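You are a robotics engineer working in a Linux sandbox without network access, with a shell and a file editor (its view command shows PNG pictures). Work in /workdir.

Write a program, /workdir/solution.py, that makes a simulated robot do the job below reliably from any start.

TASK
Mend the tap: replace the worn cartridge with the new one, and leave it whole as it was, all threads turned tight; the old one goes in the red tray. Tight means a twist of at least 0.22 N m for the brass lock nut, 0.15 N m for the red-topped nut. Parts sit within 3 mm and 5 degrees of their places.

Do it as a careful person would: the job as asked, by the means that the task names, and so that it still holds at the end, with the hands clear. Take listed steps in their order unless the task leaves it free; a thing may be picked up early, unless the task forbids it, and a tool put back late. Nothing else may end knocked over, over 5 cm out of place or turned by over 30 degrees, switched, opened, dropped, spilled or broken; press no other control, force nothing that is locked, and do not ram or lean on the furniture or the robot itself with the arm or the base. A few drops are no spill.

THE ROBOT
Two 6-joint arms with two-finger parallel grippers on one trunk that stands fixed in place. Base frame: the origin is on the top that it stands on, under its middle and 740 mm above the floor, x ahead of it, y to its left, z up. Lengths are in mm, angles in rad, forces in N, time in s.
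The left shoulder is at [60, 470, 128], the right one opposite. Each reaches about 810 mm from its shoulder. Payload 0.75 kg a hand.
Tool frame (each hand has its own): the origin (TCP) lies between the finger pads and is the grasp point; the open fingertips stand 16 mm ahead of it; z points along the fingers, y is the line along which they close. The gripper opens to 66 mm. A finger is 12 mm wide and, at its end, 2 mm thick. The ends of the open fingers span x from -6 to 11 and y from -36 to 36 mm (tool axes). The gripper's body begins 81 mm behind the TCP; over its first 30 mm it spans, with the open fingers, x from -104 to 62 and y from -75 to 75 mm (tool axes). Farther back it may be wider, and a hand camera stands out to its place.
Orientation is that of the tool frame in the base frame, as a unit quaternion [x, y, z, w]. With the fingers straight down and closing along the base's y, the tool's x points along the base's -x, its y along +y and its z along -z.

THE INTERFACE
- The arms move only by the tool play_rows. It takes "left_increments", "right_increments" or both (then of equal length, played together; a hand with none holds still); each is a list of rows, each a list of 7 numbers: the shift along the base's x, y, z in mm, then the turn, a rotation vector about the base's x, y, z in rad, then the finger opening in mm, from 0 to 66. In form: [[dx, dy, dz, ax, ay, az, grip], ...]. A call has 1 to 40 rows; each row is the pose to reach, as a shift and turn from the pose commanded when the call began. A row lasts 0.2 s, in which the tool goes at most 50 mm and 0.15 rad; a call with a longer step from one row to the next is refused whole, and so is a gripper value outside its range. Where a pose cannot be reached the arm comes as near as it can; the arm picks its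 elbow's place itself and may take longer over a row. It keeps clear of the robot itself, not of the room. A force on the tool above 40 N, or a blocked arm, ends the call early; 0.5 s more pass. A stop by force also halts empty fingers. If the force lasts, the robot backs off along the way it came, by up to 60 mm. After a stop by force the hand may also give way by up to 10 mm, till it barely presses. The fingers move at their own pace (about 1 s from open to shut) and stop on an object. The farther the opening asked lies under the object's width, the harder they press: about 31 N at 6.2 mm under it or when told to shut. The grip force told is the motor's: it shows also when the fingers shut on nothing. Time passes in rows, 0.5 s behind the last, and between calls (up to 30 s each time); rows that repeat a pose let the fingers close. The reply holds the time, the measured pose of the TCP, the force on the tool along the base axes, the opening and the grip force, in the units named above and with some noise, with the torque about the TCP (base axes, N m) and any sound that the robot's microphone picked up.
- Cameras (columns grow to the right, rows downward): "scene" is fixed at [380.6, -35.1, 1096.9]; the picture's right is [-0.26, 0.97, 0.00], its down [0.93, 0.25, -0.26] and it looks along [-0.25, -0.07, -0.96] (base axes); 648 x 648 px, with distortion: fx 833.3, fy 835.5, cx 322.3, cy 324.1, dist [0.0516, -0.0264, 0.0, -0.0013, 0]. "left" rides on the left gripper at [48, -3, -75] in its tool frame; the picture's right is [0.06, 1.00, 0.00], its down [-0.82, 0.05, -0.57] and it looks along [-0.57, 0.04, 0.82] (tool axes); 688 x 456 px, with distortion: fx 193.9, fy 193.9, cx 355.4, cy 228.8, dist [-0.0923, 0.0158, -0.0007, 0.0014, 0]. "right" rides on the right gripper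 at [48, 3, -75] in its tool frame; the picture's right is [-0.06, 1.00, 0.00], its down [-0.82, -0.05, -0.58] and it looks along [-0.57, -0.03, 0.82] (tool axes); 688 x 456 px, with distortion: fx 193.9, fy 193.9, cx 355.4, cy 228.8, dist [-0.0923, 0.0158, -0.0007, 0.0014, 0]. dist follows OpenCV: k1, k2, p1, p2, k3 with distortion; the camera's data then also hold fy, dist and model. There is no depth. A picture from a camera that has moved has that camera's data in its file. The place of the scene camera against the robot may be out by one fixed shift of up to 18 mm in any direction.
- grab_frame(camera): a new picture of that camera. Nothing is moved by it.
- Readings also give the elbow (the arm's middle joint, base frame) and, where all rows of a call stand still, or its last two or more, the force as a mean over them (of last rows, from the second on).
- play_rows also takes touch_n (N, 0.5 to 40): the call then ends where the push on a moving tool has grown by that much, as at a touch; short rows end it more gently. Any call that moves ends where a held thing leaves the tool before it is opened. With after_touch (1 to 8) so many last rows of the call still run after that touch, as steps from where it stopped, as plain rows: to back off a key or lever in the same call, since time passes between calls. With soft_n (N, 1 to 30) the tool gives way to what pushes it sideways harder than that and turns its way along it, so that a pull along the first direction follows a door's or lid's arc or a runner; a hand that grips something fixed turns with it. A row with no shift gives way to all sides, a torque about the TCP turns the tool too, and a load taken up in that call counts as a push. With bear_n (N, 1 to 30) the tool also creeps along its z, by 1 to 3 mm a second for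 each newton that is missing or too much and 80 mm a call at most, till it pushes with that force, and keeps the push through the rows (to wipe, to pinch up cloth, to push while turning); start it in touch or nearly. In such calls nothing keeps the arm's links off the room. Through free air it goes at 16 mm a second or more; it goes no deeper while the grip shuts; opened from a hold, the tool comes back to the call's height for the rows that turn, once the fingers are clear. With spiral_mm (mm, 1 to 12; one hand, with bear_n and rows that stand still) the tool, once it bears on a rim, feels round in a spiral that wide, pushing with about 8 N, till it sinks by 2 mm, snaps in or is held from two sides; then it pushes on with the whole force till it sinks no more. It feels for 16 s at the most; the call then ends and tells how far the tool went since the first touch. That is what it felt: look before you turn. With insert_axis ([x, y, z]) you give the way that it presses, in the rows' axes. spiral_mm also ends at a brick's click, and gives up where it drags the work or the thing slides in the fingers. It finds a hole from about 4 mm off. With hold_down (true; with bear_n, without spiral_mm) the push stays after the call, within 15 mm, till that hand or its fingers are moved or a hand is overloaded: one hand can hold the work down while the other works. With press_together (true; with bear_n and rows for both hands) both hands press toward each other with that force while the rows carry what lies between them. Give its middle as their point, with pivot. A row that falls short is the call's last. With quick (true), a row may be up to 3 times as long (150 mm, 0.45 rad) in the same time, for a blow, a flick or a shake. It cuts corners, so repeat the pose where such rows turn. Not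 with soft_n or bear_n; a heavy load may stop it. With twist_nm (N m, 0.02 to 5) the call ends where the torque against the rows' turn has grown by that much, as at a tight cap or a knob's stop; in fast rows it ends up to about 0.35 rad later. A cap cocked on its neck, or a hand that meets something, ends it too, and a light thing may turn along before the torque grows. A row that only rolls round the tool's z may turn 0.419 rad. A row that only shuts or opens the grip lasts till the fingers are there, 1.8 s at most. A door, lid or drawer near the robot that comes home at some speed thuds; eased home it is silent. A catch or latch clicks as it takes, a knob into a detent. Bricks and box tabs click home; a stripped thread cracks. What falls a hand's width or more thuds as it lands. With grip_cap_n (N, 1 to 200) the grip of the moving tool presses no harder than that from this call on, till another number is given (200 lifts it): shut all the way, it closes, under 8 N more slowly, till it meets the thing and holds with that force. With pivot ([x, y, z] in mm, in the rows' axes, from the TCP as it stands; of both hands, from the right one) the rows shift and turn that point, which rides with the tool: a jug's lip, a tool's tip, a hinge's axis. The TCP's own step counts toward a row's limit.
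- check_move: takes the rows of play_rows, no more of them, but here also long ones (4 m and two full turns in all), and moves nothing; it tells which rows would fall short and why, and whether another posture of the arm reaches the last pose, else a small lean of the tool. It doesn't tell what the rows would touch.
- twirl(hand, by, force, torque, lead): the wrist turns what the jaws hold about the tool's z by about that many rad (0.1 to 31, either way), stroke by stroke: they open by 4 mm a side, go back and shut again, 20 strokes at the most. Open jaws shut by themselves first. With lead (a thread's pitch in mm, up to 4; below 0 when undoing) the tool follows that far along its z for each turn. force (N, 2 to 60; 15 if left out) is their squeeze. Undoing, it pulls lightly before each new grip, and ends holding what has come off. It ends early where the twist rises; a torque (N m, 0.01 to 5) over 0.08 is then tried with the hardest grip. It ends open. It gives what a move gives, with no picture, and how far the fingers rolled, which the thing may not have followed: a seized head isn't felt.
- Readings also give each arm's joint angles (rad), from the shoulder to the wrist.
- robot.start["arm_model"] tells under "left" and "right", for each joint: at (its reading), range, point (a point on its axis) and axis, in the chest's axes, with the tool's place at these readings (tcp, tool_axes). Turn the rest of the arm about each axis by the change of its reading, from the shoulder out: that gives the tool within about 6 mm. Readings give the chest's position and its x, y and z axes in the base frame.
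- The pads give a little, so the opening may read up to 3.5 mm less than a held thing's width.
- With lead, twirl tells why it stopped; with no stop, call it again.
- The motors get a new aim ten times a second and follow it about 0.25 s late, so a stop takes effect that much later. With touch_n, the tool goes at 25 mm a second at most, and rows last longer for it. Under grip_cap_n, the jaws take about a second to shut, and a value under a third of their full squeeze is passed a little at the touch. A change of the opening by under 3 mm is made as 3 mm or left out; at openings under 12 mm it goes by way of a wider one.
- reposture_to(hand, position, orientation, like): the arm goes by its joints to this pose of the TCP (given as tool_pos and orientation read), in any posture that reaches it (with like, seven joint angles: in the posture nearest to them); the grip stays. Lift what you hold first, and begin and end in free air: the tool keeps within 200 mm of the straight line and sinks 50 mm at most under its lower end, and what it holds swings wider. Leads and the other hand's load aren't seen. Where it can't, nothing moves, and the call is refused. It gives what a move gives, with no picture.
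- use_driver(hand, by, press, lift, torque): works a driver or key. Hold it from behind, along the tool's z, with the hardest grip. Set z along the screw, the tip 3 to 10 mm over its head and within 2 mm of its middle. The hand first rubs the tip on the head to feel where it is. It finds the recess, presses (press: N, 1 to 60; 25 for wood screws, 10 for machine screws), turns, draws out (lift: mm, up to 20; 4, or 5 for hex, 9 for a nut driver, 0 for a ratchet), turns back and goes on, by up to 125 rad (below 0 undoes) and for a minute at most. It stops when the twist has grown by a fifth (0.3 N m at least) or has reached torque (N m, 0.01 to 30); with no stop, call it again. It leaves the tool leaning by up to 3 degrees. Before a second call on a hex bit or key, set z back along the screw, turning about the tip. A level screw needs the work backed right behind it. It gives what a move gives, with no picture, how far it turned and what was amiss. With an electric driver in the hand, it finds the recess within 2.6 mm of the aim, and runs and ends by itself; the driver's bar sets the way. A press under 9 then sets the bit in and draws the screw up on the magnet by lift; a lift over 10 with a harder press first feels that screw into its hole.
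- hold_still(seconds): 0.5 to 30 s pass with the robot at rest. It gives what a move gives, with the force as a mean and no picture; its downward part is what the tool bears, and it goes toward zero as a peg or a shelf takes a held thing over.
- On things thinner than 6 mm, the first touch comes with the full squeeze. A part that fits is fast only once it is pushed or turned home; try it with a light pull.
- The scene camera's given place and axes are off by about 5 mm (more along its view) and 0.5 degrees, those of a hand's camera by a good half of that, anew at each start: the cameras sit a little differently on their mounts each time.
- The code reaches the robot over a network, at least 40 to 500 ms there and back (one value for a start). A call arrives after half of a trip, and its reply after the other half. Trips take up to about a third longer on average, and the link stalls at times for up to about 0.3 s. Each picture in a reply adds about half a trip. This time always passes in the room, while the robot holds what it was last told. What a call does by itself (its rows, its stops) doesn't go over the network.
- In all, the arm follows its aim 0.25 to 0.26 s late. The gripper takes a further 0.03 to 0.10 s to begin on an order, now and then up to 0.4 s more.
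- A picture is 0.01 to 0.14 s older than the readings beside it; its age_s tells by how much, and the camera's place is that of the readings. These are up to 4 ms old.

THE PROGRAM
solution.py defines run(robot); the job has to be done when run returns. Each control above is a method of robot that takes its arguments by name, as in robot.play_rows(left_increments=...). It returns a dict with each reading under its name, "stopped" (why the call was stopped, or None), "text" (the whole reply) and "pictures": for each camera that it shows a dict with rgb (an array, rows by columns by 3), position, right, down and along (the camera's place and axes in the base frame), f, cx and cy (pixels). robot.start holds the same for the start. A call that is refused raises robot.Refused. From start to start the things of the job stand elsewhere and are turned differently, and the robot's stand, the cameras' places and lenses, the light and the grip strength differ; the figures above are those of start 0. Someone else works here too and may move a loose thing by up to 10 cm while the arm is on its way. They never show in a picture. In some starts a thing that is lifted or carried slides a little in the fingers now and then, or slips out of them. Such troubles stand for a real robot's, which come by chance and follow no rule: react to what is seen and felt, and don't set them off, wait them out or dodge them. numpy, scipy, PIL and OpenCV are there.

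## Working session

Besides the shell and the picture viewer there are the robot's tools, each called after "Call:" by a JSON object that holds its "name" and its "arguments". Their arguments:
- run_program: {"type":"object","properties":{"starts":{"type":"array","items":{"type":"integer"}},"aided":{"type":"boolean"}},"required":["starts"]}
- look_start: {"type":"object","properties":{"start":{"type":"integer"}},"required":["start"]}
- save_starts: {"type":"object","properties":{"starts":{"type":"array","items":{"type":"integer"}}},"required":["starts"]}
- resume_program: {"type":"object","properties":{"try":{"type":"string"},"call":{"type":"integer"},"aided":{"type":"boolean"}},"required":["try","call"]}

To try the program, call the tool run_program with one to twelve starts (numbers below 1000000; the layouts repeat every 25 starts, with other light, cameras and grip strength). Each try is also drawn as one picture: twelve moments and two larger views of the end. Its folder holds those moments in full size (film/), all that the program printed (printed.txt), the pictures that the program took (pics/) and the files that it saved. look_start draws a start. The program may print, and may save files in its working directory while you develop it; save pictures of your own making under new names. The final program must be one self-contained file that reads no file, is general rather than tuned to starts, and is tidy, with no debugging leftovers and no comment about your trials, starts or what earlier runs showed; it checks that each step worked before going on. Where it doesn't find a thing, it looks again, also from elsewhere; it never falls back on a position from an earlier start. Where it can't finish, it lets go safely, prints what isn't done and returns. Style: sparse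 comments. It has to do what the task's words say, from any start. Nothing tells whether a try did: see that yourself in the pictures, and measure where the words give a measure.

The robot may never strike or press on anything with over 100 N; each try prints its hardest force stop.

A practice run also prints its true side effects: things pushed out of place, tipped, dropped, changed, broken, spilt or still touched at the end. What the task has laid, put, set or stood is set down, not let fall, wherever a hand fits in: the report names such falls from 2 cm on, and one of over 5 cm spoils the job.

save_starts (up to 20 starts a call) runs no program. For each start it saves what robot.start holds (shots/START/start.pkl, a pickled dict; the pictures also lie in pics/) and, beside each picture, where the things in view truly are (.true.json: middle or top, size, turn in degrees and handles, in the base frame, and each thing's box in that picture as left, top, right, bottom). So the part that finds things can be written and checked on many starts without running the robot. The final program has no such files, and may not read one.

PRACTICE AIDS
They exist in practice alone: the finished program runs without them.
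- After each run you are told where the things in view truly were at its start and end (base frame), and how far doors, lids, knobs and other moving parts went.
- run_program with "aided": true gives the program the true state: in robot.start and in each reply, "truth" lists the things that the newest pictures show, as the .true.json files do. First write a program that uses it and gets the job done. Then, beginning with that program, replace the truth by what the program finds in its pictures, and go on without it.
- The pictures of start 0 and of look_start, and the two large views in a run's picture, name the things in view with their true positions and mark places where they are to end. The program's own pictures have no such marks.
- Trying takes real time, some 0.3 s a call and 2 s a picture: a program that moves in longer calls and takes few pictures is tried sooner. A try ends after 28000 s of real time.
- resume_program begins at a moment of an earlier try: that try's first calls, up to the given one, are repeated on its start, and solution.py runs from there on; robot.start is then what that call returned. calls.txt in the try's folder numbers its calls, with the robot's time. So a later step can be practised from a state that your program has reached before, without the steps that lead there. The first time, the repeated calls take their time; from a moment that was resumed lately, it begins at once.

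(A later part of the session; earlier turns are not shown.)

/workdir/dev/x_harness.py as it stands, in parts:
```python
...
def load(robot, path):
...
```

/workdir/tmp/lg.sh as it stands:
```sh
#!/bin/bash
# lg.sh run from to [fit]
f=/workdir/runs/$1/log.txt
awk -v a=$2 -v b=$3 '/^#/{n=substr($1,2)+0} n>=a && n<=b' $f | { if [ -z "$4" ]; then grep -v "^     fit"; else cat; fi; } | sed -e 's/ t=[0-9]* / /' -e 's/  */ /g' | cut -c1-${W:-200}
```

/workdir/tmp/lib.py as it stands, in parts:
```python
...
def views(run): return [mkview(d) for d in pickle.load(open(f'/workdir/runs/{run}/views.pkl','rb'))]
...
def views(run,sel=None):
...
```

```bash
cd /workdir; cat > tmp/perch.py <<'E'
import glob,pickle,os,numpy as np
for d in sorted(glob.glob('runs/*_start*')):
    f=d+'/views.pkl'
    if not os.path.exists(f): continue
    try: V=pickle.load(open(f,'rb'))
    except Exception as e: continue
    tap=None; seen=set()
    for v in V:
        for t in v.get('truth') or []:
            if 'centre' not in t: continue
            if tap is None and t['name'].startswith('gold dome'): tap=np.array(t['centre'][:2])
    s=int(d.split('start')[1])%25
    ty={**{k:0 for k in (1,2,3,4,9,11,14,15,16,23)},**{k:-50 for k in (0,10,12)},**{k:-100 for k in (5,7,8,17,21,24)},**{k:50 for k in (6,13,20,22)},19:100,18:100}[s]
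    tap=np.array([15 if s==18 else 115,ty])
    last={}
    for v in V:
        if 'recover' not in v['label']: continue
        for t in v.get('truth') or []:
            if 'centre' not in t or t['name'].startswith(('tap','red tray')): continue
            c=np.array(t['centre'],float); rel=c[:2]-tap
            if np.linalg.norm(rel)<60 and c[2]>60 and t['tilt']>7 and t['name'] not in seen:
                seen.add(t['name']); print(d[5:],v['call'],t['name'][:14],rel,'r %.1f'%np.linalg.norm(rel),'z',c[2],'tilt',t['tilt'],'yaw',t['yaw'])
E
python3 tmp/perch.py; cat runs/051_start249/printed.txt | head -30 | cut -c1-160; W=260 tmp/lg.sh 051_start249 328 350
```

```text
030_start13 438 cross handle [ 0. -1.] r 1.0 z 138.0 tilt 180 yaw -180.0
031_start11 348 new cartridge [-13.   4.] r 13.6 z 126.0 tilt 22 yaw 156.0
031_start14 282 worn cartridge [-25.  -8.] r 26.2 z 118.0 tilt 50 yaw 100.0
036_start130 227 worn cartridge [-17.  -1.] r 17.0 z 125.0 tilt 27 yaw 74.0
037_start202 240 brass lock nut [-1. -5.] r 5.1 z 144.0 tilt 53 yaw -106.0
037_start202 633 worn cartridge [-26.  12.] r 28.6 z 101.0 tilt 94 yaw 62.0
037_start206 226 brass lock nut [ 4. -2.] r 4.5 z 144.0 tilt 53 yaw 20.0
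037_start207 357 new cartridge [18. 22.] r 28.4 z 114.0 tilt 62 yaw -160.0
037_start219 566 new cartridge [ 26. -11.] r 28.2 z 114.0 tilt 64 yaw -95.0
051_start237 318 new cartridge [-25.  13.] r 28.2 z 102.0 tilt 93 yaw 50.0
051_start237 470 gold dome cove [1. 0.] r 1.0 z 185.0 tilt 14 yaw 98.0
051_start240 152 gold dome cove [  6. -11.] r 12.5 z 141.0 tilt 32 yaw 87.0
051_start242 126 cross handle [-6. -4.] r 7.2 z 171.0 tilt 35 yaw 97.0
051_start244 271 worn cartridge [-25.   8.] r 26.2 z 118.0 tilt 52 yaw 80.0
051_start249 335 brass lock nut [-1. -2.] r 2.2 z 102.0 tilt 9 yaw 28.0
the red-topped nut slipped in the fingers
  #149 move<travel<look_from stopped in row 5 (right hand): the held thing left the tool; the commanded pose is now the measured one 
the red-topped nut slipped in the fingers
the dome cover slipped in the fingers
the lock nut slipped in the fingers
the lock nut was not seen on the tap
the lock nut was not seen on the tap
the lock nut was not seen on the tap
the lock nut was not seen on the tap
the lock nut was not seen on the tap
the lock nut was not seen on the tap
the lock nut was not seen on the tap
the lock nut was not seen on the tap
the lock nut was not seen on the tap
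the lock nut was not seen on the tap
the lock nut was not seen on the tap
the lock nut was not seen on the tap
the lock nut was not seen on the tap
the lock nut was not seen on the tap
the lock nut was not seen on the tap
SKIPPED strip lock nut Trouble('the lock nut could not be handled')
the fingers met something over the worn cartridge
SKIPPED scrap worn cartridge Trouble('the worn cartridge was not found')
the new cartridge slipped in the fingers
the right arm fell short of its aim
the right arm fell short of its aim
the right arm fell short of its aim
the right arm fell short of its aim
the right arm fell short of its aim
the right arm fell short of its aim
#328 r comes_loose<unscrew<take_off p=[ 0.4 1.8 117.2] tilt=[-0.4 0.7] yaw=1.79 open=46.4 gf=33 F=[-0.7 1. -5.4] Mz=-0.07 dev=[ -4 -12 -11 0 5 -4] 
 INJECT lock nut call<send<move<take_off<fetch from [ 0. 2. 117.] row 6
#329 r move<take_off<fetch p=[ 0.3 0.1 202.5] tilt=[0.3 0.1] yaw=1.79 open=0.0 gf=26 F=[ 0.6 0.8 -4.7] Mz=0.05 dev=[ 3 -12 -8 1 1 2] injected slip 
#330 r slack<release<recover p=[ 0.3 0.6 202.7] tilt=[0.2 0.2] yaw=1.79 open=0.0 gf=26 F=[0.7 4.9 0.5] Mz=0.01 dev=[ 1 -3 1 -2 0 1] 
#331 r fingers<release<recover p=[ 0.3 0.8 202.9] tilt=[0.2 0.3] yaw=1.79 open=62.7 gf=0 F=[0.2 0.2 0.1] Mz=0.01 dev=[ 1 -2 0 -2 3 1] 
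#332 r move<rise<recover p=[ 0.2 0.3 202.9] tilt=[0.3 0.1] yaw=1.79 open=62.7 gf=0 F=[ 0.1 -0.7 -1.2] Mz=0.01 dev=[ 0 -2 -1 1 -1 0] 
#333 r move<travel<look_from p=[ 0.7 1.6 202.9] tilt=[0. 0.5] yaw=-0.01 open=65.7 gf=0 F=[ 0.1 -0.5 0.4] Mz=0.13 dev=[-2 4 -5 0 6 6] 
#334 r move<travel<look_from p=[ 0.4 0.4 194.8] tilt=[0. 0.] yaw=-0.00 open=65.7 gf=0 F=[0.6 0.3 3.3] Mz=-0.06 dev=[ 5 6 7 -1 -1 -3] 
#335 LOOK strip lock nut look_from<recover<carry_out [('new cartr', [279.0, -140.0, 44.0], 99.0, 0), ('cross han', [25.0, -221.0, 14.0], 134.0, 0), ('brass loc', [114.0, -102.0, 102.0], 28.0, 9), ('gold dome', [136.0, -261.0, 20.0], 89.0, 0), ('worn cart', [11
 on tap lock nut [-1. -3.4 86.5] yaw 0.00 share 0.59 like 1.01
#336 r move<travel<take_off p=[ -0.8 -0.7 193.6] tilt=[-0.1 -0.1] yaw=-0.00 open=62.7 gf=0 F=[2.3 9.2 2. ] Mz=0.15 dev=[ 5 -11 4 -1 1 7] 
#337 r move<travel<take_off p=[ -0.1 -0.8 139.3] tilt=[-0. -0.1] yaw=-0.01 open=62.7 gf=0 F=[-0.6 0.4 3.5] Mz=0.04 dev=[-4 8 5 -1 -2 3] 
#338 LOOK strip lock nut take_off<fetch<strip [('new cartr', [279.0, -140.0, 44.0], 99.0, 0), ('cross han', [25.0, -221.0, 14.0], 134.0, 0), ('brass loc', [114.0, -102.0, 102.0], 28.0, 9), ('gold dome', [136.0, -261.0, 20.0], 89.0, 0), ('worn cart', [115.0, -1
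 on tap lock nut [-0.4 0.5 84.6] yaw 0.00 share 0.22 like 0.93
#339 r slack<release<recover p=[ -0.1 -1. 139.2] tilt=[-0. -0.1] yaw=-0.01 open=62.7 gf=0 F=[ 0.4 0.2 -0.9] Mz=0.00 dev=[ 0 -2 -2 0 1 0] 
#340 r fingers<release<recover p=[ -0.1 -1. 139.3] tilt=[-0. -0.1] yaw=-0.01 open=65.7 gf=0 F=[-0. 1. -1.1] Mz=-0.02 dev=[ 0 -2 -2 0 0 0] 
#341 r move<rise<recover p=[ 0.1 -1.5 196.1] tilt=[-0.1 -0.1] yaw=-0.01 open=65.7 gf=0 F=[ 0.2 0.7 -4.5] Mz=-0.02 dev=[ 1 -11 -8 0 0 0] 
#342 r move<travel<look_from p=[ 0.5 0.9 197. ] tilt=[-0.1 0.4] yaw=-0.01 open=65.7 gf=0 F=[-0.8 -7.1 -2.6] Mz=-0.06 dev=[ 4 7 -7 -2 1 -5] 
#343 LOOK strip lock nut look_from<recover<carry_out [('new cartr', [279.0, -140.0, 44.0], 99.0, 0), ('cross han', [25.0, -221.0, 14.0], 134.0, 0), ('brass loc', [114.0, -102.0, 102.0], 28.0, 9), ('gold dome', [136.0, -261.0, 20.0], 89.0, 0), ('worn cart', [11
 on tap lock nut [-1.9 -2.6 89.6] yaw -0.00 share 0.63 like 1.01
#344 r move<travel<take_off p=[ -0.3 1. 197.2] tilt=[0.4 0.1] yaw=-0.00 open=62.7 gf=0 F=[ 0.1 -6.1 -2.3] Mz=-0.16 dev=[ 3 5 -6 2 3 -8] 
#345 r move<travel<take_off p=[ 0.1 0. 143.1] tilt=[-0.1 -0.1] yaw=-0.00 open=62.7 gf=0 F=[-0.9 0.5 3.4] Mz=-0.10 dev=[-5 7 8 0 -3 -4] 
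#346 LOOK strip lock nut take_off<fetch<strip [('new cartr', [279.0, -140.0, 44.0], 99.0, 0), ('cross han', [25.0, -221.0, 14.0], 134.0, 0), ('brass loc', [114.0, -102.0, 102.0], 28.0, 9), ('gold dome', [136.0, -261.0, 20.0], 89.0, 0), ('worn cart', [115.0, -1
 on tap lock nut [-0.5 -2. 87.6] yaw -0.00 share 0.25 like 1.01
#347 r slack<release<recover p=[ 0.2 0.1 142.9] tilt=[-0.1 -0.1] yaw=-0.00 open=62.7 gf=0 F=[ 0. 1.6 -0.2] Mz=-0.02 dev=[ 0 -3 -1 0 1 0] 
#348 r fingers<release<recover p=[ 0.2 0.1 143. ] tilt=[-0.1 -0.1] yaw=-0.00 open=65.7 gf=0 F=[ 0.2 1. -1. ] Mz=0.00 dev=[ 0 -3 -1 0 0 0] 
#349 r move<rise<recover p=[ 0.3 0.3 195.8] tilt=[-0.1 -0.1] yaw=-0.01 open=65.7 gf=0 F=[ 0.5 1.2 -4.6] Mz=-0.04 dev=[ 1 -12 -7 0 0 -1] 
#350 r move<travel<look_from p=[ 0.2 0.1 195.8] tilt=[-0.1 -0.1] yaw=-0.01 open=65.7 gf=0 F=[1.8 8.5 1.6] Mz=0.12 dev=[ 5 -12 7 -1 -2 7] 
```

```bash
cd /workdir; cat dev/p3_edges.py dev/p3b_shapes.py; cat tmp/lib.py; cat tmp/sh.py
```

```text
def ring(radius, z, n=32):
    a = np.arange(n) * 2 * np.pi / n
    out = np.c_[np.cos(a), np.sin(a), 0 * a]
    return out * radius + z * UP, out


def plate_outline():
    ends = [([s * PLATE[0], y, PLATE[2]], [s, 0, 0]) for s in (-1, 1) for y in np.arange(-58, 59, 4.0) if abs(y) > 13]
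    sides = [([x, s * PLATE[1], PLATE[2]], [0, s, 0]) for s in (-1, 1) for x in np.arange(-44, 45, 3.0) if abs(x) > 16]
    return tuple(np.array(part, float) for part in zip(*(ends + sides)))


def finger_outline(opening):
    """Points and directions of the fingertips' silhouette in the tool frame, and the finger of each."""
    tip, heel = np.array([9.34, opening / 2 - 0.03, 16.56]), np.array([-2.51, opening / 2 + 1.02, 19.49])
    back, face = np.array([0.169, 0.546, -1]), np.array([-0.168, 0, -1])
    one = [(tip + back * t, -back) for t in np.arange(4, 17, 2.0)]
    one += [(tip + (heel - tip) * t, heel - tip) for t in (0.3, 0.45, 0.6, 0.75)]
    one += [(heel + face * t, face) for t in np.arange(4, 25, 2.5)]
    P, T = (np.array(part) for part in zip(*one))
    return np.vstack([P, P * [1, -1, 1]]), np.vstack([T, T * [1, -1, 1]]), np.repeat([1, -1], len(P))


def normals(view, pose, P, out):
    """Pixels of points on a level outline, and the outline's outward normals in the picture."""
    uv = view.project(P, pose)
    t = view.project(P + 0.2 * np.cross(UP, out), pose) - uv
    n = np.c_[t[:, 1], -t[:, 0]]
    n /= np.linalg.norm(n, axis=1)[:, None] + 1e-9
    return uv, n * np.sign((n * (view.project(P + 0.2 * out, pose) - uv)).sum(1))[:, None]


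def blueness(c):
    return (c[..., 2] - c[..., 0]) / (c[..., 2] + c[..., 0] + 1)


def plate_step(c, inner, outer):
    ok = (blueness(outer) > blueness(inner) + 0.07) & (abs(blueness(inner)) < 0.14) & (inner[..., 0] > outer[..., 0] + 20)
    return c[..., 0], ok & (outer[..., 2] > 0.35 * inner[..., 2])


def red_step(c, inner, outer):
    return c[..., 0] - c[..., 1], (inner[..., 0] > 1.8 * inner[..., 1]) & (outer[..., 0] < 1.6 * outer[..., 1] + 20)


def finger_step(c, inner, outer):
    return -c.mean(-1), (outer.min(-1) > inner.max(-1) + 20) & (np.ptp(inner, axis=-1) < 25)


def find_edges(view, uv, n, reach, step, least=6.0):
    """Strongest fall of step's signal along each normal: which were found, and their pixels."""
    s = np.arange(-reach - 3, reach + 3.01, 0.25)
    c = view.sample(uv[:, None] + n[:, None] * s[:, None])
    signal, ok = step(c, np.roll(c, 10, 1), np.roll(c, -10, 1))
    g = -4 * ndi.gaussian_filter1d(signal, 3, axis=1, order=1)
    peak = ok & (g >= np.roll(g, 1, 1)) & (g > np.roll(g, -1, 1)) & (abs(s) <= reach) & (g > least)
    k, r = np.clip(np.argmax(np.where(peak, g, -1), 1), 1, len(s) - 2), np.arange(len(uv))
    shift = s[k] + 0.125 * (g[r, k - 1] - g[r, k + 1]) / np.minimum(g[r, k - 1] - 2 * g[r, k] + g[r, k + 1], -1e-6)
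    return peak[r, k] & view.inside(uv, 6), uv + n * np.clip(shift, -reach - 1, reach + 1)[:, None]


def best_shift(view, uv, n, reach, signal):
    """The whole-pixel shift that puts an outline on the clearest fall of signal."""
    g = np.arange(-reach, reach + 1)
    shifts = np.stack(np.meshgrid(g, g), -1).reshape(-1, 1, 2)
    fall = view.sample(uv + shifts - 2 * n, signal) - view.sample(uv + shifts + 2 * n, signal)
    return shifts[np.clip(fall, -40, 40).sum(1).argmax(), 0]


def lathe(profile, creases=(), n=48):
    """Edge elements of a turned solid: point, direction, the normals either side, and whether it always shows."""
    profile = np.array(profile, float)
    a = np.arange(n) * 2 * np.pi / n

    def spin(r, z, lag=0.0):
        return np.c_[r * np.cos(a + lag), r * np.sin(a + lag), z + 0 * a]

    runs = np.diff(profile, axis=0)
    faces = runs[:, ::-1] * [1, -1] / np.linalg.norm(runs, axis=1)[:, None]
    rows = []
    for k, (run, face) in enumerate(zip(runs, faces)):
        if k:
            thin = max(1, round(14 / profile[k, 0]))
            rows.append(np.c_[spin(*profile[k]), spin(1, 0, np.pi / 2), spin(*faces[k - 1]), spin(*face), [k in creases] * n][::thin])
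        count = int(np.linalg.norm(run) / 2.2) if face[0] > 0.1 else 0
        for t in (np.arange(count) + 0.5) / max(count, 1):
            rows.append(np.c_[spin(*(profile[k] + t * run)), spin(*run), spin(*face, -np.pi / n), spin(*face, np.pi / n), 0 * a])
    return np.vstack(rows)


class Shape:
    """A turned part in its own frame: origin in the middle of its foot, z along its axis."""

    def __init__(self, profile, creases=(), knob=None):
        self.profile = np.array(profile, float)
        self.height = self.profile[:, 1].max()
        self.elements = lathe(profile, creases)
        self.solid = ndi.binary_erosion(cv2.fillPoly(np.zeros((400, 160), np.uint8), [np.rint(4 * self.profile + 4).astype(np.int32)], 1))
        for k in range(4 if knob else 0):
            turn = rz(k * np.pi / 2) @ ry(np.pi / 2)
            e = lathe(knob[1], n=24)
            e[:, :12] = (e[:, :12].reshape(-1, 4, 3) @ turn.T).reshape(-1, 12)
            e[:, 2] += knob[0]
            self.elements = np.vstack([self.elements, e])

    def shows(self, P, eye):
        """Which points the part itself does not hide."""
        ray = (eye - P) / np.linalg.norm(eye - P, axis=1)[:, None]
        X = P[:, None] + ray[:, None] * np.arange(1.0, 60, 1.5)[:, None]
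        cell = np.rint(4 * np.array([X[..., 2], np.hypot(X[..., 0], X[..., 1]) + 0.15]) + 4).astype(int)
        return ~self.solid[cell[0].clip(0, 399), cell[1].clip(0, 159)].any(1)

    def outline(self, eye):
        """Points and directions of the edges seen from eye."""
        e = self.elements
        a, b = (((eye - e[:, :3]) * e[:, k:k + 3]).sum(1) > 0 for k in (6, 9))
        e = e[(a != b) | (a & (e[:, 12] > 0))]
        e = e[self.shows(e[:, :3], eye)]
        return e[:, :3], e[:, 3:6]


def colour_edges(view, uv, n, reach):
    """The clearest change of colour along each normal: which were found, and their pixels."""
    s = np.arange(-reach - 1, reach + 1.01, 0.25)
    c = view.sample(uv[:, None] + n[:, None] * s[:, None], view.tint)
    g = np.linalg.norm(np.gradient(c, 0.25, axis=1), axis=2)
    g = ndi.gaussian_filter1d(g, 2, axis=1, mode='nearest')
    peak = (g >= np.roll(g, 1, 1)) & (g > np.roll(g, -1, 1)) & (abs(s) <= reach) & (g > 3.5)
    k = np.clip(np.where(peak, g / (1 + (s / reach) ** 2), -1).argmax(1), 1, len(s) - 2)
    r = np.arange(len(uv))
    shift = s[k] + 0.125 * (g[r, k - 1] - g[r, k + 1]) / np.minimum(g[r, k - 1] - 2 * g[r, k] + g[r, k + 1], -1e-6)
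    return peak[r, k] & view.inside(uv, 4), uv + n * np.clip(shift, -reach, reach)[:, None]


def traced(view, shape, p, R):
    """A posed shape's visible edges: points in its own frame, their pixels and normals."""
    P, T = shape.outline((view.pose[0] - p) @ R)
    uv = view.project(P @ R.T + p)
    t = view.project((P + 0.02 * T) @ R.T + p) - uv
    return P, uv, t[:, ::-1] * [1, -1] / (np.linalg.norm(t, axis=1)[:, None] + 1e-9)


def align(view, shape, p, R, shifts):
    """How well the best of these shifts lays a posed shape's outline on the picture's edges, and that shift."""
    _, uv, n = traced(view, shape, p, R)
    middle = p + R[:, 2] * shape.height / 2
    uv = np.rint(uv[::2] + (view.project(middle + shifts) - view.project(middle))[:, None]).astype(int)
    inside = view.inside(uv)
    agree = (view.grain[uv[..., 1] * inside, uv[..., 0] * inside] * (n[::2] @ [1, -1j]) ** 2).real
    scores = (agree * inside).mean(1)
    return scores.max(), shifts[scores.argmax()]


def fit_shape(view, shape, p, R, spread, reaches=(4, 2.5, 1.5)):
    """Refines a pose on the picture's edges; spread is how far its shift and turn may be out.

    Returns the pose and the share of the outline that lies on an edge; knobs count more, as they tell the turn.
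    """
    x, spread = np.zeros(6), np.asarray(spread, float)

    def posed(x):
        return p + x[:3], rotm(x[3:]) @ R

    def gaps(x):
        q, Q = posed(x)
        return ((view.project(P @ Q.T + q) - uv) * n).sum(1)

    for reach in reaches:
        P, uv, n = traced(view, shape, *posed(x))
        found, uv = colour_edges(view, uv, n, reach)
        J = np.array([(gaps(x + d) - gaps(x)) * 100 for d in np.diag(spread) / 100]).T
        for _ in range(6):
            e = gaps(x)
            w = found / (1 + (e / (0.25 * reach)) ** 2)
            x -= spread * np.linalg.solve((J.T * w) @ J + np.eye(6), (J.T * w) @ e + x / spread)
    on_knob = np.hypot(P[:, 0], P[:, 1]) > shape.profile[:, 0].max() + 1
    return *posed(x), float(np.average(found & (abs(gaps(x)) < 0.8), weights=1 + 4 * on_knob))
import pickle,sys,json,glob,os
from PIL import Image, ImageDraw
for _f in sorted(glob.glob('/workdir/dev/p[0-9]*.py')): exec(open(_f).read())
np.set_printoptions(precision=2,suppress=True,linewidth=200)
def start(s):
    d=pickle.load(open(f'/workdir/shots/{s}/start.pkl','rb'))
    t={th['name']:th for th in json.load(open(f'/workdir/shots/{s}/pics/000_scene.true.json'))['things']}
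    return d,t
def u8(a): return np.clip(a,0,255).astype(np.uint8)
def ortho(v,c,z,half,res=0.25,pose=None):
    g=np.arange(-half,half,res)
    X,Y=np.meshgrid(g,g,indexing='ij')
    P=np.stack([X+c[0],Y+c[1],0*X+z],-1)
    uv=v.project(P,pose).astype(np.float32)
    return u8(cv2.remap(v.rgb,uv[...,0],uv[...,1],cv2.INTER_CUBIC))
def tile(ims,cols,out,labels=None):
    ims=[Image.fromarray(u8(np.ascontiguousarray(i))) if isinstance(i,np.ndarray) else i for i in ims]
    w=max(i.width for i in ims);h=max(i.height for i in ims)
    M=Image.new('RGB',(w*cols,h*((len(ims)+cols-1)//cols)))
    for i,im in enumerate(ims):
        M.paste(im,((i%cols)*w,(i//cols)*h))
        if labels: ImageDraw.Draw(M).text(((i%cols)*w+3,(i//cols)*h+3),str(labels[i]),fill=(255,0,255),font_size=16)
    M.save(out)
def zoom(v,box,sc,pts=(),lines=()):
    x0,y0,x1,y1=[int(b) for b in box]
    im=Image.fromarray(u8(v.rgb if hasattr(v,'rgb') else v)).crop((x0,y0,x1,y1)).resize((int((x1-x0)*sc),int((y1-y0)*sc)),Image.BICUBIC)
    d=ImageDraw.Draw(im)
    for uv,col in pts:
        for u,w in np.reshape(uv,(-1,2)):
            x,y=(u-x0+.5)*sc,(w-y0+.5)*sc
            d.ellipse((x-1.2,y-1.2,x+1.2,y+1.2),fill=col)
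    for uv,col in lines:
        d.line([((u-x0+.5)*sc,(w-y0+.5)*sc) for u,w in uv],fill=col)
    return im
def side(v,c,z0,z1,half,res=0.2,pose=None,grid=10):
    p=(pose or v.pose)[0]
    n=np.array([c[0]-p[0],c[1]-p[1],0.]);n/=np.linalg.norm(n);t=np.array([n[1],-n[0],0])
    Z,A=np.meshgrid(np.arange(z1,z0,-res),np.arange(-half,half,res),indexing='ij')
    P=np.array([c[0],c[1],0.])+A[...,None]*t+Z[...,None]*UP
    uv=v.project(P,pose).astype(np.float32)
    im=Image.fromarray(u8(cv2.remap(v.rgb,uv[...,0],uv[...,1],cv2.INTER_CUBIC))); dr=ImageDraw.Draw(im)
    for z in range(int(np.ceil(z0/grid))*grid,z1+1,grid):
        dr.text((0,(z1-z)/res-5),str(z),fill=(255,0,0))
        for a in range(-half//grid*grid,half+1,grid):
            x,y=(a+half)/res,(z1-z)/res
            dr.rectangle((x-1,y-1,x,y),fill=(255,0,0) if a else (0,255,0))
    return im
class Fake:
    Refused=Exception
    def __init__(s,start): s.start=start
def replay_view(arm,pic,reply):
    arm.read(reply); arm.robot.grab_frame=lambda camera:{'pictures':{camera:pic}}
    return arm.look()
exec(open('/workdir/dev/x_harness.py').read())
def views(run): return [mkview(d) for d in pickle.load(open(f'/workdir/runs/{run}/views.pkl','rb'))]
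def getjob(run,k=0):
    d=pickle.load(open('/workdir/shots/0/start.pkl','rb'))
    return load(Fake(d),f'/workdir/runs/{run}/s{k}.pkl')
def views(run,sel=None):
    out=[]
    D=pickle.load(open(f'/workdir/runs/{run}/views.pkl','rb'))
    F=[f for f in sorted(glob.glob(f'/workdir/runs/{run}/pics/*.png'),key=lambda f:int(os.path.basename(f).split('_')[0])) if 'scene' not in f and not os.path.basename(f).startswith('000')]
    F=F[len(F)-len(D):] if len(F)>=len(D) else F
    for d,f in zip(D,F):
        if sel and not sel(d): continue
        d['rgb']=np.array(Image.open(f).convert('RGB')); d['file']=f
        v=View.__new__(View); v.__dict__.update(d); v.develop(v.rgb.astype(np.float32)); out.append(v)
    return out
def mk(d):
    v=View.__new__(View); v.__dict__.update(d); v.develop(np.array(Image.open(d['file']).convert('RGB')).astype(np.float32)); return v
# sh.py run:call[:x,y,z[:half]] ... -> zoomed hand views
exec(open('/workdir/tmp/lib.py').read())
ims=[];lab=[]
for a in sys.argv[1:]:
    f=a.split(':'); run=f[0] if '_' in f[0] else '037_start'+f[0]; call=int(f[1])
    v=views(run,lambda d:d['call']>=call and d['call']<call+25)[0]
    if len(f)>2:
        P=np.array([float(x) for x in f[2].split(',')]); h=float(f[3]) if len(f)>3 else 60
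        u=v.project(P[None])[0]; ims.append(zoom(v,(u[0]-h,u[1]-h*.75,u[0]+h,u[1]+h*.75),210/h))
    else: ims.append(zoom(v,(40,0,648,456),420/608))
    lab.append('%s #%d'%(run[-3:],v.call))
tile(ims,3,'/workdir/tmp/a.png',lab)
```

```bash
cd /workdir; cat runs/051_start239/printed.txt | head -14 | cut -c1-160; W=200 tmp/lg.sh 051_start239 595 636
```

```text
the right arm was stopped: injected slip
the dome cover slipped in the fingers
the lock nut slipped in the fingers
the new cartridge slipped in the fingers
the lock nut slipped in the fingers
the dome cover slipped in the fingers
SKIPPED fit dome cover Trouble('no room on the table for the dome cover')
the cross handle is not where it was
9 fit red-topped nut     from call 673  t=1187 real=1021 at=[  0.2   0.2 152.3] axis=[-0.1  0. ]
end at call 747
#595 r move<travel<put_on p=[ 19.4 -66.8 203.6] tilt=[0.1 0.2] yaw=0.29 open=0.0 gf=25 F=[-2.2 -8. -3.5] Mz=-0.08 dev=[-5 5 -7 1 -2 -3] injected slip ['heard: thud']
#596 r slack<release<recover p=[ 19.5 -66.7 203.7] tilt=[0.1 0.2] yaw=0.29 open=0.0 gf=25 F=[-0.4 -3.1 -1.4] Mz=0.01 dev=[ 0 -3 0 0 0 0] 
#597 r fingers<release<recover p=[ 19.6 -68.1 204.2] tilt=[ 0.1 -0. ] yaw=0.29 open=66.0 gf=0 F=[-1. -6. -2.9] Mz=0.02 dev=[ 1 -1 -1 -1 -6 1] 
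#598 r move<rise<recover p=[ 19.6 -68. 204.3] tilt=[ 0.1 -0. ] yaw=0.29 open=66.0 gf=0 F=[-0.2 -2.9 -1.8] Mz=0.04 dev=[ 2 0 -2 0 -1 2] 
#599 r move<travel<look_from p=[ 1.7 1.4 205.7] tilt=[-0.4 -0.1] yaw=-0.02 open=66.0 gf=0 F=[ -0.2 -11. -4.2] Mz=0.07 dev=[ 9 2 2 -3 -6 5] 
#600 r move<travel<look_from p=[ 0.9 1. 193.2] tilt=[-0.1 -0.4] yaw=-0.01 open=66.0 gf=0 F=[ 2.4 14. 3.6] Mz=0.09 dev=[ 7 -17 12 -1 -5 6] 
#601 LOOK fit dome cover look_from<recover<carry_out [('new cartr', [115.0, -1.0, 120.0], 28.0, 0), ('cross han', [133.0, -169.0, 14.0], 131.0, 0), ('brass loc', [115.0, 0.0, 95.0], 116.0, 0), ('gold 
 on tap dome cover [-1.2 0.6 78. ] yaw 0.00 share 0.35 like 0.63
#602 r move<travel<look_from p=[ 0.9 0.8 199.4] tilt=[ 0. -0.2] yaw=-0.01 open=66.0 gf=0 F=[ 0.3 0. -5.1] Mz=0.04 dev=[ 4 -14 -9 -1 1 4] 
#603 r move<travel<look_from p=[ 19. -67.5 199.6] tilt=[-0.1 -0. ] yaw=-0.51 open=66.0 gf=0 F=[ 1.2 11.3 2.5] Mz=0.05 dev=[ -5 -13 7 -1 0 4] 
#604 LOOK fit dome cover look_from<recover<carry_out [('new cartr', [115.0, -1.0, 120.0], 28.0, 0), ('cross han', [133.0, -169.0, 14.0], 131.0, 0), ('brass loc', [115.0, 0.0, 95.0], 116.0, 0), ('gold 
 see dome cover 0.64 [ 183.5 -177. -0.1] tilt 3.14 turn 0.60
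#605 r move<travel<close_in p=[ 233.5 -178.1 199.4] tilt=[ 0.1 -0.1] yaw=-0.02 open=66.0 gf=0 F=[-6.7 -5.8 -3.4] Mz=-0.10 dev=[ -6 8 -10 0 1 -8] 
#606 r move<travel<close_in p=[ 234.5 -178.2 191. ] tilt=[-0.1 -0.1] yaw=-0.01 open=66.0 gf=0 F=[0.2 1.3 3.5] Mz=-0.07 dev=[-4 7 9 0 -5 -4] 
#607 r move<close_in<pick p=[ 235. -178.7 190. ] tilt=[-34.9 0.2] yaw=-0.01 open=66.0 gf=0 F=[-11.5 -8.4 -4.2] Mz=0.01 dev=[-2 7 -8 4 2 6] 
#608 r move<close_in<pick p=[ 235.3 -178.3 85.2] tilt=[-35. 0.5] yaw=-0.02 open=66.0 gf=0 F=[1.9 1.1 3.4] Mz=-0.06 dev=[ 5 8 8 0 -2 -7] 
#609 LOOK fit dome cover close_in<pick<fetch [('new cartr', [115.0, -1.0, 120.0], 28.0, 0), ('cross han', [133.0, -169.0, 14.0], 131.0, 0), ('brass loc', [115.0, 0.0, 95.0], 116.0, 0), ('gold dome', [
 see dome cover 0.58 [ 185.1 -177. 0.3] tilt 3.14 turn 0.60
#610 r move<close_in<pick p=[ 193.9 -177.6 63.2] tilt=[-35.1 0.4] yaw=-0.01 open=66.0 gf=0 F=[ 9.6 7.3 -2.4] Mz=0.00 dev=[ 5 -16 7 2 0 -2] 
#611 r settle<move<close_in p=[ 192.3 -176.8 64.2] tilt=[-35.1 0.3] yaw=-0.01 open=66.0 gf=0 F=[ 8.1 5.5 -3.5] Mz=0.05 dev=[ 5 -15 3 1 4 4] 
#612 r settle<move<close_in p=[ 192.3 -176.7 66.7] tilt=[-35.3 0.3] yaw=-0.01 open=66.0 gf=0 F=[-2.8 -1.1 -3.9] Mz=-0.07 dev=[ -7 -12 -7 0 -1 -4] 
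#613 r lower<close_in<pick p=[ 192.6 -176.4 60.6] tilt=[-35. 0.6] yaw=-0.01 open=66.0 gf=0 F=[1. 1.8 4.4] Mz=-0.07 dev=[-6 10 4 -3 3 1] 
#614 r lower<close_in<pick p=[ 192.1 -176.7 55. ] tilt=[-35. 0.7] yaw=-0.02 open=66.0 gf=0 F=[2.5 1.9 3.9] Mz=0.08 dev=[-6 12 1 -4 4 5] 
#615 r lower<close_in<pick p=[ 192.8 -176.2 49. ] tilt=[-35. 0.6] yaw=-0.01 open=66.0 gf=0 F=[-7.5 -5.1 2.6] Mz=-0.05 dev=[ -6 10 -10 -3 1 -6] 
#616 r lower<close_in<pick p=[ 192.7 -176.8 42.2] tilt=[-35.1 0.6] yaw=-0.01 open=66.0 gf=0 F=[1.4 1.3 3.9] Mz=-0.03 dev=[-6 8 6 -3 0 -1] 
#617 r lower<close_in<pick p=[ 192.5 -177.1 36.5] tilt=[-35.1 0.5] yaw=-0.01 open=66.0 gf=0 F=[1.4 3. 3.5] Mz=-0.02 dev=[-5 9 5 -2 0 0] 
#618 r lower<close_in<pick p=[ 192.1 -177.7 29.8] tilt=[-35.4 0.4] yaw=-0.01 open=66.0 gf=0 F=[-1.5 0.3 3.2] Mz=0.09 dev=[-5 6 6 -3 -5 10] 
#619 r fingers<grip<pick p=[ 192.1 -177.7 28.9] tilt=[-35.3 0.6] yaw=-0.02 open=55.8 gf=32 F=[3.4 2.7 3.4] Mz=0.08 dev=[-4 7 2 -5 1 7] 
#620 r move<rise<pick p=[ 234.8 -177.9 84.8] tilt=[-35.1 0.5] yaw=-0.01 open=55.8 gf=32 F=[-10.6 -6.8 -0.7] Mz=0.01 dev=[-7 8 -9 0 3 5] 
#621 r move<rise<pick p=[ 235.3 -178.2 192.9] tilt=[-35.4 0.3] yaw=-0.01 open=55.8 gf=32 F=[-0.5 -0.1 -6. ] Mz=0.01 dev=[ -3 -18 -10 1 1 5] 
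#622 r move<rise<pick p=[ 234.6 -178.2 193.4] tilt=[-0.4 0.2] yaw=-0.02 open=55.8 gf=32 F=[8.9 8.1 2.1] Mz=0.13 dev=[ 7 -13 4 -4 0 5] 
#623 r move<travel<look_from p=[-162.9 -176.1 192.1] tilt=[ 0.1 -0.3] yaw=2.09 open=55.8 gf=32 F=[ 3.6 -7. -4.2] Mz=-0.08 dev=[ 4 3 -9 -1 1 -6] 
#624 r move<travel<look_from p=[-162.8 -175.4 174.5] tilt=[ 0.2 -0.2] yaw=2.09 open=55.8 gf=32 F=[-1.2 0.2 3. ] Mz=-0.11 dev=[-6 3 9 0 -3 -4] 
#625 LOOK fit dome cover look_from<set_aside<fetch [('new cartr', [115.0, -1.0, 120.0], 28.0, 0), ('cross han', [133.0, -169.0, 14.0], 131.0, 0), ('brass loc', [115.0, 0.0, 95.0], 116.0, 0), ('gold do
#626 r move<travel<look_from p=[ 65.5 -294.1 173.6] tilt=[-0.2 0.1] yaw=-0.81 open=55.8 gf=32 F=[-3.7 -3.8 -4.5] Mz=0.10 dev=[ -3 3 -11 -2 2 6] 
#627 LOOK fit dome cover look_from<set_aside<fetch [('new cartr', [115.0, -1.0, 120.0], 28.0, 0), ('cross han', [133.0, -169.0, 14.0], 131.0, 0), ('brass loc', [115.0, 0.0, 95.0], 116.0, 0), ('gold do
#628 r move<travel<look_from p=[ -35.8 -259.7 174. ] tilt=[-0.1 -0.1] yaw=-0.32 open=55.8 gf=32 F=[ 1.1 -5.9 -4.8] Mz=0.00 dev=[ 7 5 -12 -2 0 2] 
#629 LOOK fit dome cover look_from<set_aside<fetch [('new cartr', [115.0, -1.0, 120.0], 28.0, 0), ('cross han', [133.0, -169.0, 14.0], 131.0, 0), ('brass loc', [115.0, 0.0, 95.0], 116.0, 0), ('gold do
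#630 r move<travel<look_from p=[ 154.7 -213.3 172.9] tilt=[ 0.1 -0.1] yaw=0.18 open=55.8 gf=32 F=[-5.6 -5.4 -4. ] Mz=-0.13 dev=[ -4 6 -14 0 5 -7] 
#631 LOOK fit dome cover look_from<set_aside<fetch [('new cartr', [115.0, -1.0, 120.0], 28.0, 0), ('cross han', [133.0, -169.0, 14.0], 131.0, 0), ('brass loc', [115.0, 0.0, 95.0], 116.0, 0), ('gold do
#632 r move<travel<look_from p=[ 155. -213.4 175.7] tilt=[-0. 0.] yaw=0.19 open=55.8 gf=32 F=[-0.1 1.5 -3.6] Mz=-0.10 dev=[ -5 -10 -7 0 -1 -4] 
#633 r move<travel<look_from p=[-236.7 -183.9 174.3] tilt=[-0. -0.] yaw=1.49 open=55.8 gf=32 F=[ 4.5 -7. -3.6] Mz=-0.05 dev=[ 4 4 -9 -1 1 -2] 
#634 LOOK fit dome cover look_from<set_aside<fetch [('new cartr', [115.0, -1.0, 120.0], 28.0, 0), ('cross han', [133.0, -169.0, 14.0], 131.0, 0), ('brass loc', [115.0, 0.0, 95.0], 116.0, 0), ('gold do
==== 8 fit cross handle
#635 r move<travel<close_in p=[ 17.7 -162.9 174.1] tilt=[-0.2 -0.2] yaw=-0.03 open=55.8 gf=32 F=[-1.6 -4.6 -2.3] Mz=0.11 dev=[-4 5 -8 -1 -2 7] 
#636 r move<travel<close_in p=[ 17.6 -163. 121.6] tilt=[-0.2 -0.1] yaw=-0.03 open=55.8 gf=32 F=[-0.4 1.1 3.6] Mz=0.07 dev=[-5 7 6 -2 -2 4] 
```

```bash
cd /workdir; cat runs/051_start246/printed.txt | uniq -c | head -24 | cut -c1-160; W=130 tmp/lg.sh 051_start246 425 540 | grep -v "travel<" | head -70
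```

```text
      1 the cross handle slipped in the fingers
      1 the worn cartridge slipped in the fingers
      1 the new cartridge slipped in the fingers
      1 the fingers did not close on the lock nut
      1 the lock nut slipped in the fingers
      1 the fingers did not close on the lock nut
      1 SKIPPED fit lock nut Trouble('the lock nut could not be handled')
      1 the dome cover slipped in the fingers
      1 the cross handle slipped in the fingers
      1 8 fit cross handle       from call 662  t=1259 real=1002 at=[  0.6  -0.2 124.2] axis=[ 0.2 -0.6]
      1 9 fit red-topped nut     from call 739  t=1375 real=1122 at=[ -0.3  -0.2 153.5] axis=[-0.2 -0.4]
      1 end at call 812
#426 r slack<release<recover p=[-170.3 -71.1 239.1] tilt=[-0.1 0. ] yaw=0.99 open=0.0 gf=23 F=[-1. 0.2 -0.9] Mz=-0.06 dev=[ 0 -1 -
#427 r fingers<release<recover p=[-170.3 -70.9 239.3] tilt=[0. 0.1] yaw=0.99 open=62.1 gf=0 F=[-0.4 0.8 -1. ] Mz=0.04 dev=[-1 -1 -
#428 r move<rise<recover p=[-170.3 -70.9 239.4] tilt=[0. 0.1] yaw=0.99 open=62.1 gf=0 F=[ 0.7 -0.8 -1.6] Mz=0.04 dev=[ 0 -1 -3 1 0
#431 LOOK fit lock nut look_from<recover<carry_out [('new cartr', [115.0, -100.0, 120.0], -12.0, 0), ('cross han', [25.0, -221.0, 
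 on tap lock nut [-1. -0.7 80.8] yaw -0.00 share 0.21 like 0.34
#434 LOOK fit lock nut look_from<recover<carry_out [('new cartr', [115.0, -100.0, 120.0], -12.0, 0), ('cross han', [25.0, -221.0, 
 see lock nut 0.42
#437 LOOK fit lock nut look_from<search<recover [('new cartr', [115.0, -100.0, 120.0], -12.0, 0), ('cross han', [25.0, -221.0, 14.
 see lock nut 0.42
#439 LOOK fit lock nut look_from<search<recover [('new cartr', [115.0, -100.0, 120.0], -12.0, 0), ('cross han', [25.0, -221.0, 14.
 see lock nut 0.42
#442 LOOK fit lock nut look_from<search<recover [('new cartr', [115.0, -100.0, 120.0], -12.0, 0), ('cross han', [25.0, -221.0, 14.
 see lock nut 0.42
#444 LOOK fit lock nut look_from<search<recover [('new cartr', [115.0, -100.0, 120.0], -12.0, 0), ('cross han', [25.0, -221.0, 14.
 see lock nut 0.42
#447 LOOK fit lock nut look_from<search<recover [('new cartr', [115.0, -100.0, 120.0], -12.0, 0), ('cross han', [25.0, -221.0, 14.
 see lock nut 0.53 [-183.2 -273.7 -0. ] tilt 1.57 turn -2.86
#450 r move<close_in<pick p=[-191.8 -246.9 188.8] tilt=[ 5.4 -17.9] yaw=1.86 open=63.1 gf=0 F=[ 2.4 -5.5 -4.5] Mz=-0.15 dev=[ -8 2
#451 r move<close_in<pick p=[-191. -247.4 98. ] tilt=[ 5.5 -17.9] yaw=1.85 open=63.1 gf=0 F=[-2.1 0.1 3.6] Mz=-0.10 dev=[-8 4 8 2 
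#452 LOOK fit lock nut close_in<pick<fetch [('new cartr', [115.0, -100.0, 120.0], -12.0, 0), ('cross han', [25.0, -221.0, 14.0], 1
 see lock nut 1.02 [-181.8 -274.5 0. ] tilt 1.57 turn -2.83
#453 r move<close_in<pick p=[-184.4 -269.8 72.1] tilt=[ 5.4 -17.5] yaw=1.89 open=63.1 gf=0 F=[-3.1 5.3 0.4] Mz=0.01 dev=[ 4 -5 7 -
#454 r settle<move<close_in p=[-182.6 -270.5 69.8] tilt=[ 5.8 -18. ] yaw=1.88 open=63.1 gf=0 F=[-2. -0.1 2.3] Mz=0.04 dev=[-4 3 4 
#455 r settle<move<close_in p=[-184.1 -268.6 72.1] tilt=[ 5.4 -17.4] yaw=1.88 open=63.1 gf=0 F=[ 2.7 -0.2 -5.4] Mz=0.08 dev=[ 7 -6
#456 r settle<move<close_in p=[-182.6 -270.6 70.5] tilt=[ 5.9 -17.8] yaw=1.88 open=63.1 gf=0 F=[-0.5 1.8 3. ] Mz=-0.10 dev=[ 4 5 5
#457 r lower<close_in<pick p=[-183.1 -269.2 63.4] tilt=[ 6.3 -17.7] yaw=1.89 open=63.1 gf=0 F=[-2.2 -0.3 5.1] Mz=-0.17 dev=[ -8 -1
#458 r lower<close_in<pick p=[-182.6 -270.1 56.9] tilt=[ 6.1 -18. ] yaw=1.89 open=63.1 gf=0 F=[-2.9 -0.4 3.5] Mz=-0.04 dev=[-5 0 7
#459 r lower<close_in<pick p=[-183.1 -269.2 50.2] tilt=[ 5.9 -17.6] yaw=1.88 open=63.1 gf=0 F=[-0.2 0.9 3.5] Mz=-0.05 dev=[ 6 3 6 
#460 r lower<close_in<pick p=[-183.2 -269.1 44.8] tilt=[ 5.9 -17.7] yaw=1.88 open=63.1 gf=0 F=[0. 1.9 3.4] Mz=-0.07 dev=[ 7 3 9 3 
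#461 r lower<close_in<pick p=[-182.9 -270. 38.1] tilt=[ 5.9 -17.6] yaw=1.88 open=63.1 gf=0 F=[-0.7 2.9 3.8] Mz=-0.05 dev=[ 4 7 5 4
#462 r lower<close_in<pick p=[-182.6 -269.2 31. ] tilt=[ 5.9 -17.9] yaw=1.88 open=63.1 gf=0 F=[-2. -0.3 3.2] Mz=-0.08 dev=[ 0 1 6 
#463 r fingers<grip<pick p=[-182.1 -269.6 30.5] tilt=[ 6.1 -18. ] yaw=1.89 open=22.6 gf=33 F=[-1.2 0.3 2.1] Mz=-0.01 dev=[-1 -2 5 
#464 r slack<release<recover p=[-182.1 -269.6 30.5] tilt=[ 6.1 -18. ] yaw=1.89 open=22.6 gf=33 F=[ 0.6 -4. 3.8] Mz=-0.09 dev=[ 0 -
#465 r fingers<release<recover p=[-182.1 -269.6 30.5] tilt=[ 6.1 -18. ] yaw=1.89 open=62.5 gf=0 F=[ 0.9 -1. -0.4] Mz=0.01 dev=[ 0 
#466 r move<rise<recover p=[-190.2 -247.7 96.2] tilt=[ 6.1 -17.9] yaw=1.89 open=62.5 gf=0 F=[-0.5 -1.6 -5.5] Mz=0.06 dev=[ -7 -10 
#467 r move<rise<recover p=[-188.8 -247.1 195.2] tilt=[ 6.1 -17.7] yaw=1.88 open=62.5 gf=0 F=[ 1.1 0. -5.4] Mz=0.14 dev=[ 0 -7 -10
#468 r move<rise<recover p=[-189.5 -248.4 196.6] tilt=[-0.5 0. ] yaw=1.88 open=62.5 gf=0 F=[-2.1 4.8 4.1] Mz=0.11 dev=[ 8 -3 8 -3 
#470 LOOK fit lock nut look_from<recover<carry_out [('new cartr', [115.0, -100.0, 120.0], -12.0, 0), ('cross han', [25.0, -221.0, 
 on tap lock nut [-0.9 -3.6 81.2] yaw 0.00 share 0.29 like 0.18
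#473 LOOK fit lock nut look_from<recover<carry_out [('new cartr', [115.0, -100.0, 120.0], -12.0, 0), ('cross han', [25.0, -221.0, 
 see lock nut 0.85 [-182.7 -271.9 -0.1] tilt 1.57 turn 0.27
#476 r move<close_in<pick p=[-196.8 -222.4 189.1] tilt=[ 9.5 -33.5] yaw=1.85 open=62.5 gf=0 F=[ 3.3 -6.7 -3.4] Mz=-0.02 dev=[ -7 5
#477 r move<close_in<pick p=[-196. -223.2 84.1] tilt=[ 9.5 -34.2] yaw=1.84 open=62.5 gf=0 F=[-1.6 0.6 3.2] Mz=-0.11 dev=[-4 2 7 0 
#478 LOOK fit lock nut close_in<pick<fetch [('new cartr', [115.0, -100.0, 120.0], -12.0, 0), ('cross han', [25.0, -221.0, 14.0], 1
 see lock nut 0.95 [-181.7 -275. 0. ] tilt 1.57 turn 0.27
#479 r move<rise<close_in p=[-196.5 -221.6 194.8] tilt=[ 9. -34.] yaw=1.84 open=62.5 gf=0 F=[ 0.7 -1.4 -5.2] Mz=0.11 dev=[ 0 -10 -
#480 r move<rise<close_in p=[-195.4 -223.6 197. ] tilt=[-0.3 0. ] yaw=1.84 open=62.5 gf=0 F=[-2.2 5.5 4. ] Mz=0.10 dev=[ 8 -5 9 -3
#483 LOOK fit lock nut close_in<pick<fetch [('new cartr', [115.0, -100.0, 120.0], -12.0, 0), ('cross han', [25.0, -221.0, 14.0], 1
 see lock nut 0.93 [-182.4 -272.3 -0.1] tilt 1.57 turn 0.27
#486 r move<close_in<pick p=[-196.2 -223.2 189.5] tilt=[ 9.4 -33.5] yaw=1.84 open=62.5 gf=0 F=[ 3.2 -7.5 -3.1] Mz=-0.12 dev=[ -9 7
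#487 r move<close_in<pick p=[-195.9 -223.7 84.9] tilt=[ 9.4 -33.8] yaw=1.84 open=62.5 gf=0 F=[-2.4 1. 3.7] Mz=-0.05 dev=[-7 6 7 2 
#488 LOOK fit lock nut close_in<pick<fetch [('new cartr', [115.0, -100.0, 120.0], -12.0, 0), ('cross han', [25.0, -221.0, 14.0], 1
 see lock nut 0.95 [-181.9 -274.7 0. ] tilt 1.57 turn 0.27
#489 r move<rise<close_in p=[-195.1 -222.8 197. ] tilt=[ 9.3 -33.7] yaw=1.83 open=62.5 gf=0 F=[ 0.8 -0.8 -5.2] Mz=0.11 dev=[-1 -9 
#490 r move<rise<close_in p=[-195.3 -224.3 196.6] tilt=[-0.3 0. ] yaw=1.83 open=62.5 gf=0 F=[-2.5 5.4 3.3] Mz=0.14 dev=[ 7 -6 8 -2
#493 LOOK fit lock nut close_in<pick<fetch [('new cartr', [115.0, -100.0, 120.0], -12.0, 0), ('cross han', [25.0, -221.0, 14.0], 1
 see lock nut 0.97 [-182.3 -272.3 -0.1] tilt 1.57 turn 0.27
#496 r move<close_in<pick p=[-195.6 -222.6 189.7] tilt=[ 9.2 -33.5] yaw=1.84 open=62.5 gf=0 F=[ 3.4 -6.9 -3.5] Mz=-0.13 dev=[ -5 6
#497 r move<close_in<pick p=[-195.1 -222.9 84.2] tilt=[ 9.6 -34. ] yaw=1.84 open=62.5 gf=0 F=[-1.7 1.7 3.2] Mz=-0.07 dev=[-4 3 8 3
#498 LOOK fit lock nut close_in<pick<fetch [('new cartr', [115.0, -100.0, 120.0], -12.0, 0), ('cross han', [25.0, -221.0, 14.0], 1
 see lock nut 0.94 [-181.5 -274.8 0. ] tilt 1.57 turn 0.27
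#499 r move<rise<close_in p=[-194.5 -222.5 194.9] tilt=[ 9.3 -33.6] yaw=1.84 open=62.5 gf=0 F=[ 0.6 -1.2 -5.1] Mz=0.10 dev=[ -1 -7
#500 r move<rise<close_in p=[-195.1 -223. 196.4] tilt=[-0.5 -0.1] yaw=1.83 open=62.5 gf=0 F=[-2.6 5.4 3.5] Mz=0.11 dev=[ 9 -6 8 -5
#503 LOOK fit lock nut close_in<pick<fetch [('new cartr', [115.0, -100.0, 120.0], -12.0, 0), ('cross han', [25.0, -221.0, 14.0], 1
 see lock nut 0.93 [-182.5 -272.2 -0.1] tilt 1.57 turn 0.27
#506 r move<close_in<pick p=[-195.2 -222.2 187.3] tilt=[ 9.2 -33.7] yaw=1.83 open=62.5 gf=0 F=[ 3.2 -6.8 -3.5] Mz=-0.12 dev=[ -4 4
#507 r move<close_in<pick p=[-196.1 -222.9 84.7] tilt=[ 9.4 -34.1] yaw=1.84 open=62.5 gf=0 F=[-0.4 1.6 3.4] Mz=-0.01 dev=[ 4 3 9 1
#508 LOOK fit lock nut close_in<pick<fetch [('new cartr', [115.0, -100.0, 120.0], -12.0, 0), ('cross han', [25.0, -221.0, 14.0], 1
 see lock nut 0.95 [-181.6 -274.9 0. ] tilt 1.57 turn 0.27
#509 r move<rise<close_in p=[-195.9 -223.4 195.7] tilt=[ 9.5 -33.7] yaw=1.84 open=62.5 gf=0 F=[ 2.1 -0.6 -5.5] Mz=0.07 dev=[ 3 -7 
```

```bash
cd /workdir; python3 tmp/sh.py 051_start239:625 051_start239:627 051_start239:629 051_start239:631 051_start239:634 051_start239:609 2>&1 | tail -3; cat runs/051_start241/printed.txt | uniq -c | head -24 | cut -c1-160; cat runs/051_start247/printed.txt | uniq -c | head -34 | cut -c1-160
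```

```text
      1 the red-topped nut slipped in the fingers
      1   #106 move<close_in<pick  ['right hand out of reach, approached as far as the arm can: row 2 (row 2: the arm would mee']
      1 the right arm fell short of its aim
      1   #123 move<close_in<pick  ['right hand out of reach, approached as far as the arm can: row 2 (row 2: the arm would mee']
      1 the right arm fell short of its aim
      1   #139 move<close_in<pick  ['right hand out of reach, approached as far as the arm can: row 3 (row 3: the arm would mee']
      1   #140 settle<move<close_in  ['right hand out of reach, approached as far as the arm can: row 1 (row 1: the arm would mee']
      1   #141 settle<move<close_in  ['right hand out of reach, approached as far as the arm can: row 1 (row 1: the arm would mee']
      1   #142 settle<move<close_in  ['right hand out of reach, approached as far as the arm can: row 1 (row 1: the arm would mee']
      1   #143 lower<close_in<pick  ['right hand out of reach, approached as far as the arm can: row 1 (row 1: the arm would mee']
      1 the fingers met something over the red-topped nut
      1   #164 move<close_in<pick  ['right hand out of reach, approached as far as the arm can: row 6 (row 6: the arm would mee']
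      1 the right arm fell short of its aim
      1   #189 move<close_in<pick  ['right hand out of reach, approached as far as the arm can: row 2 (row 2: the arm would mee']
      1 the right arm fell short of its aim
      1   #205 move<close_in<pick  ['right hand out of reach, approached as far as the arm can: row 3 (row 3: the arm would mee']
      1   #206 settle<move<close_in  ['right hand out of reach, approached as far as the arm can: row 1 (row 1: the arm would mee']
      1   #207 settle<move<close_in  ['right hand out of reach, approached as far as the arm can: row 1 (row 1: the arm would mee']
      1   #208 settle<move<close_in  ['right hand out of reach, approached as far as the arm can: row 1 (row 1: the arm would mee']
      1   #209 lower<close_in<pick  ['right hand out of reach, approached as far as the arm can: row 1 (row 1: the arm would mee']
      1 the fingers met something over the red-topped nut
      1   #226 move<close_in<pick  ['right hand out of reach, approached as far as the arm can: row 6 (row 6: the arm would mee']
      1 the right arm fell short of its aim
      1 the cross handle slipped in the fingers
      1 the red-topped nut slipped in the fingers
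      1 the lock nut slipped in the fingers
      1 the worn cartridge slipped in the fingers
      1 the lock nut slipped in the fingers
      1 the fingers did not close on the lock nut
      1 the cross handle slipped in the fingers
      1 8 fit cross handle       from call 1066  t=1883 real=1572 at=[ -0.6   0.4 124.2] axis=[0.3 0.1]
      1 9 fit red-topped nut     from call 1114  t=1990 real=1671 at=[ -0.1   0.1 152.3] axis=[0.1 0.1]
      1 end at call 1187
```

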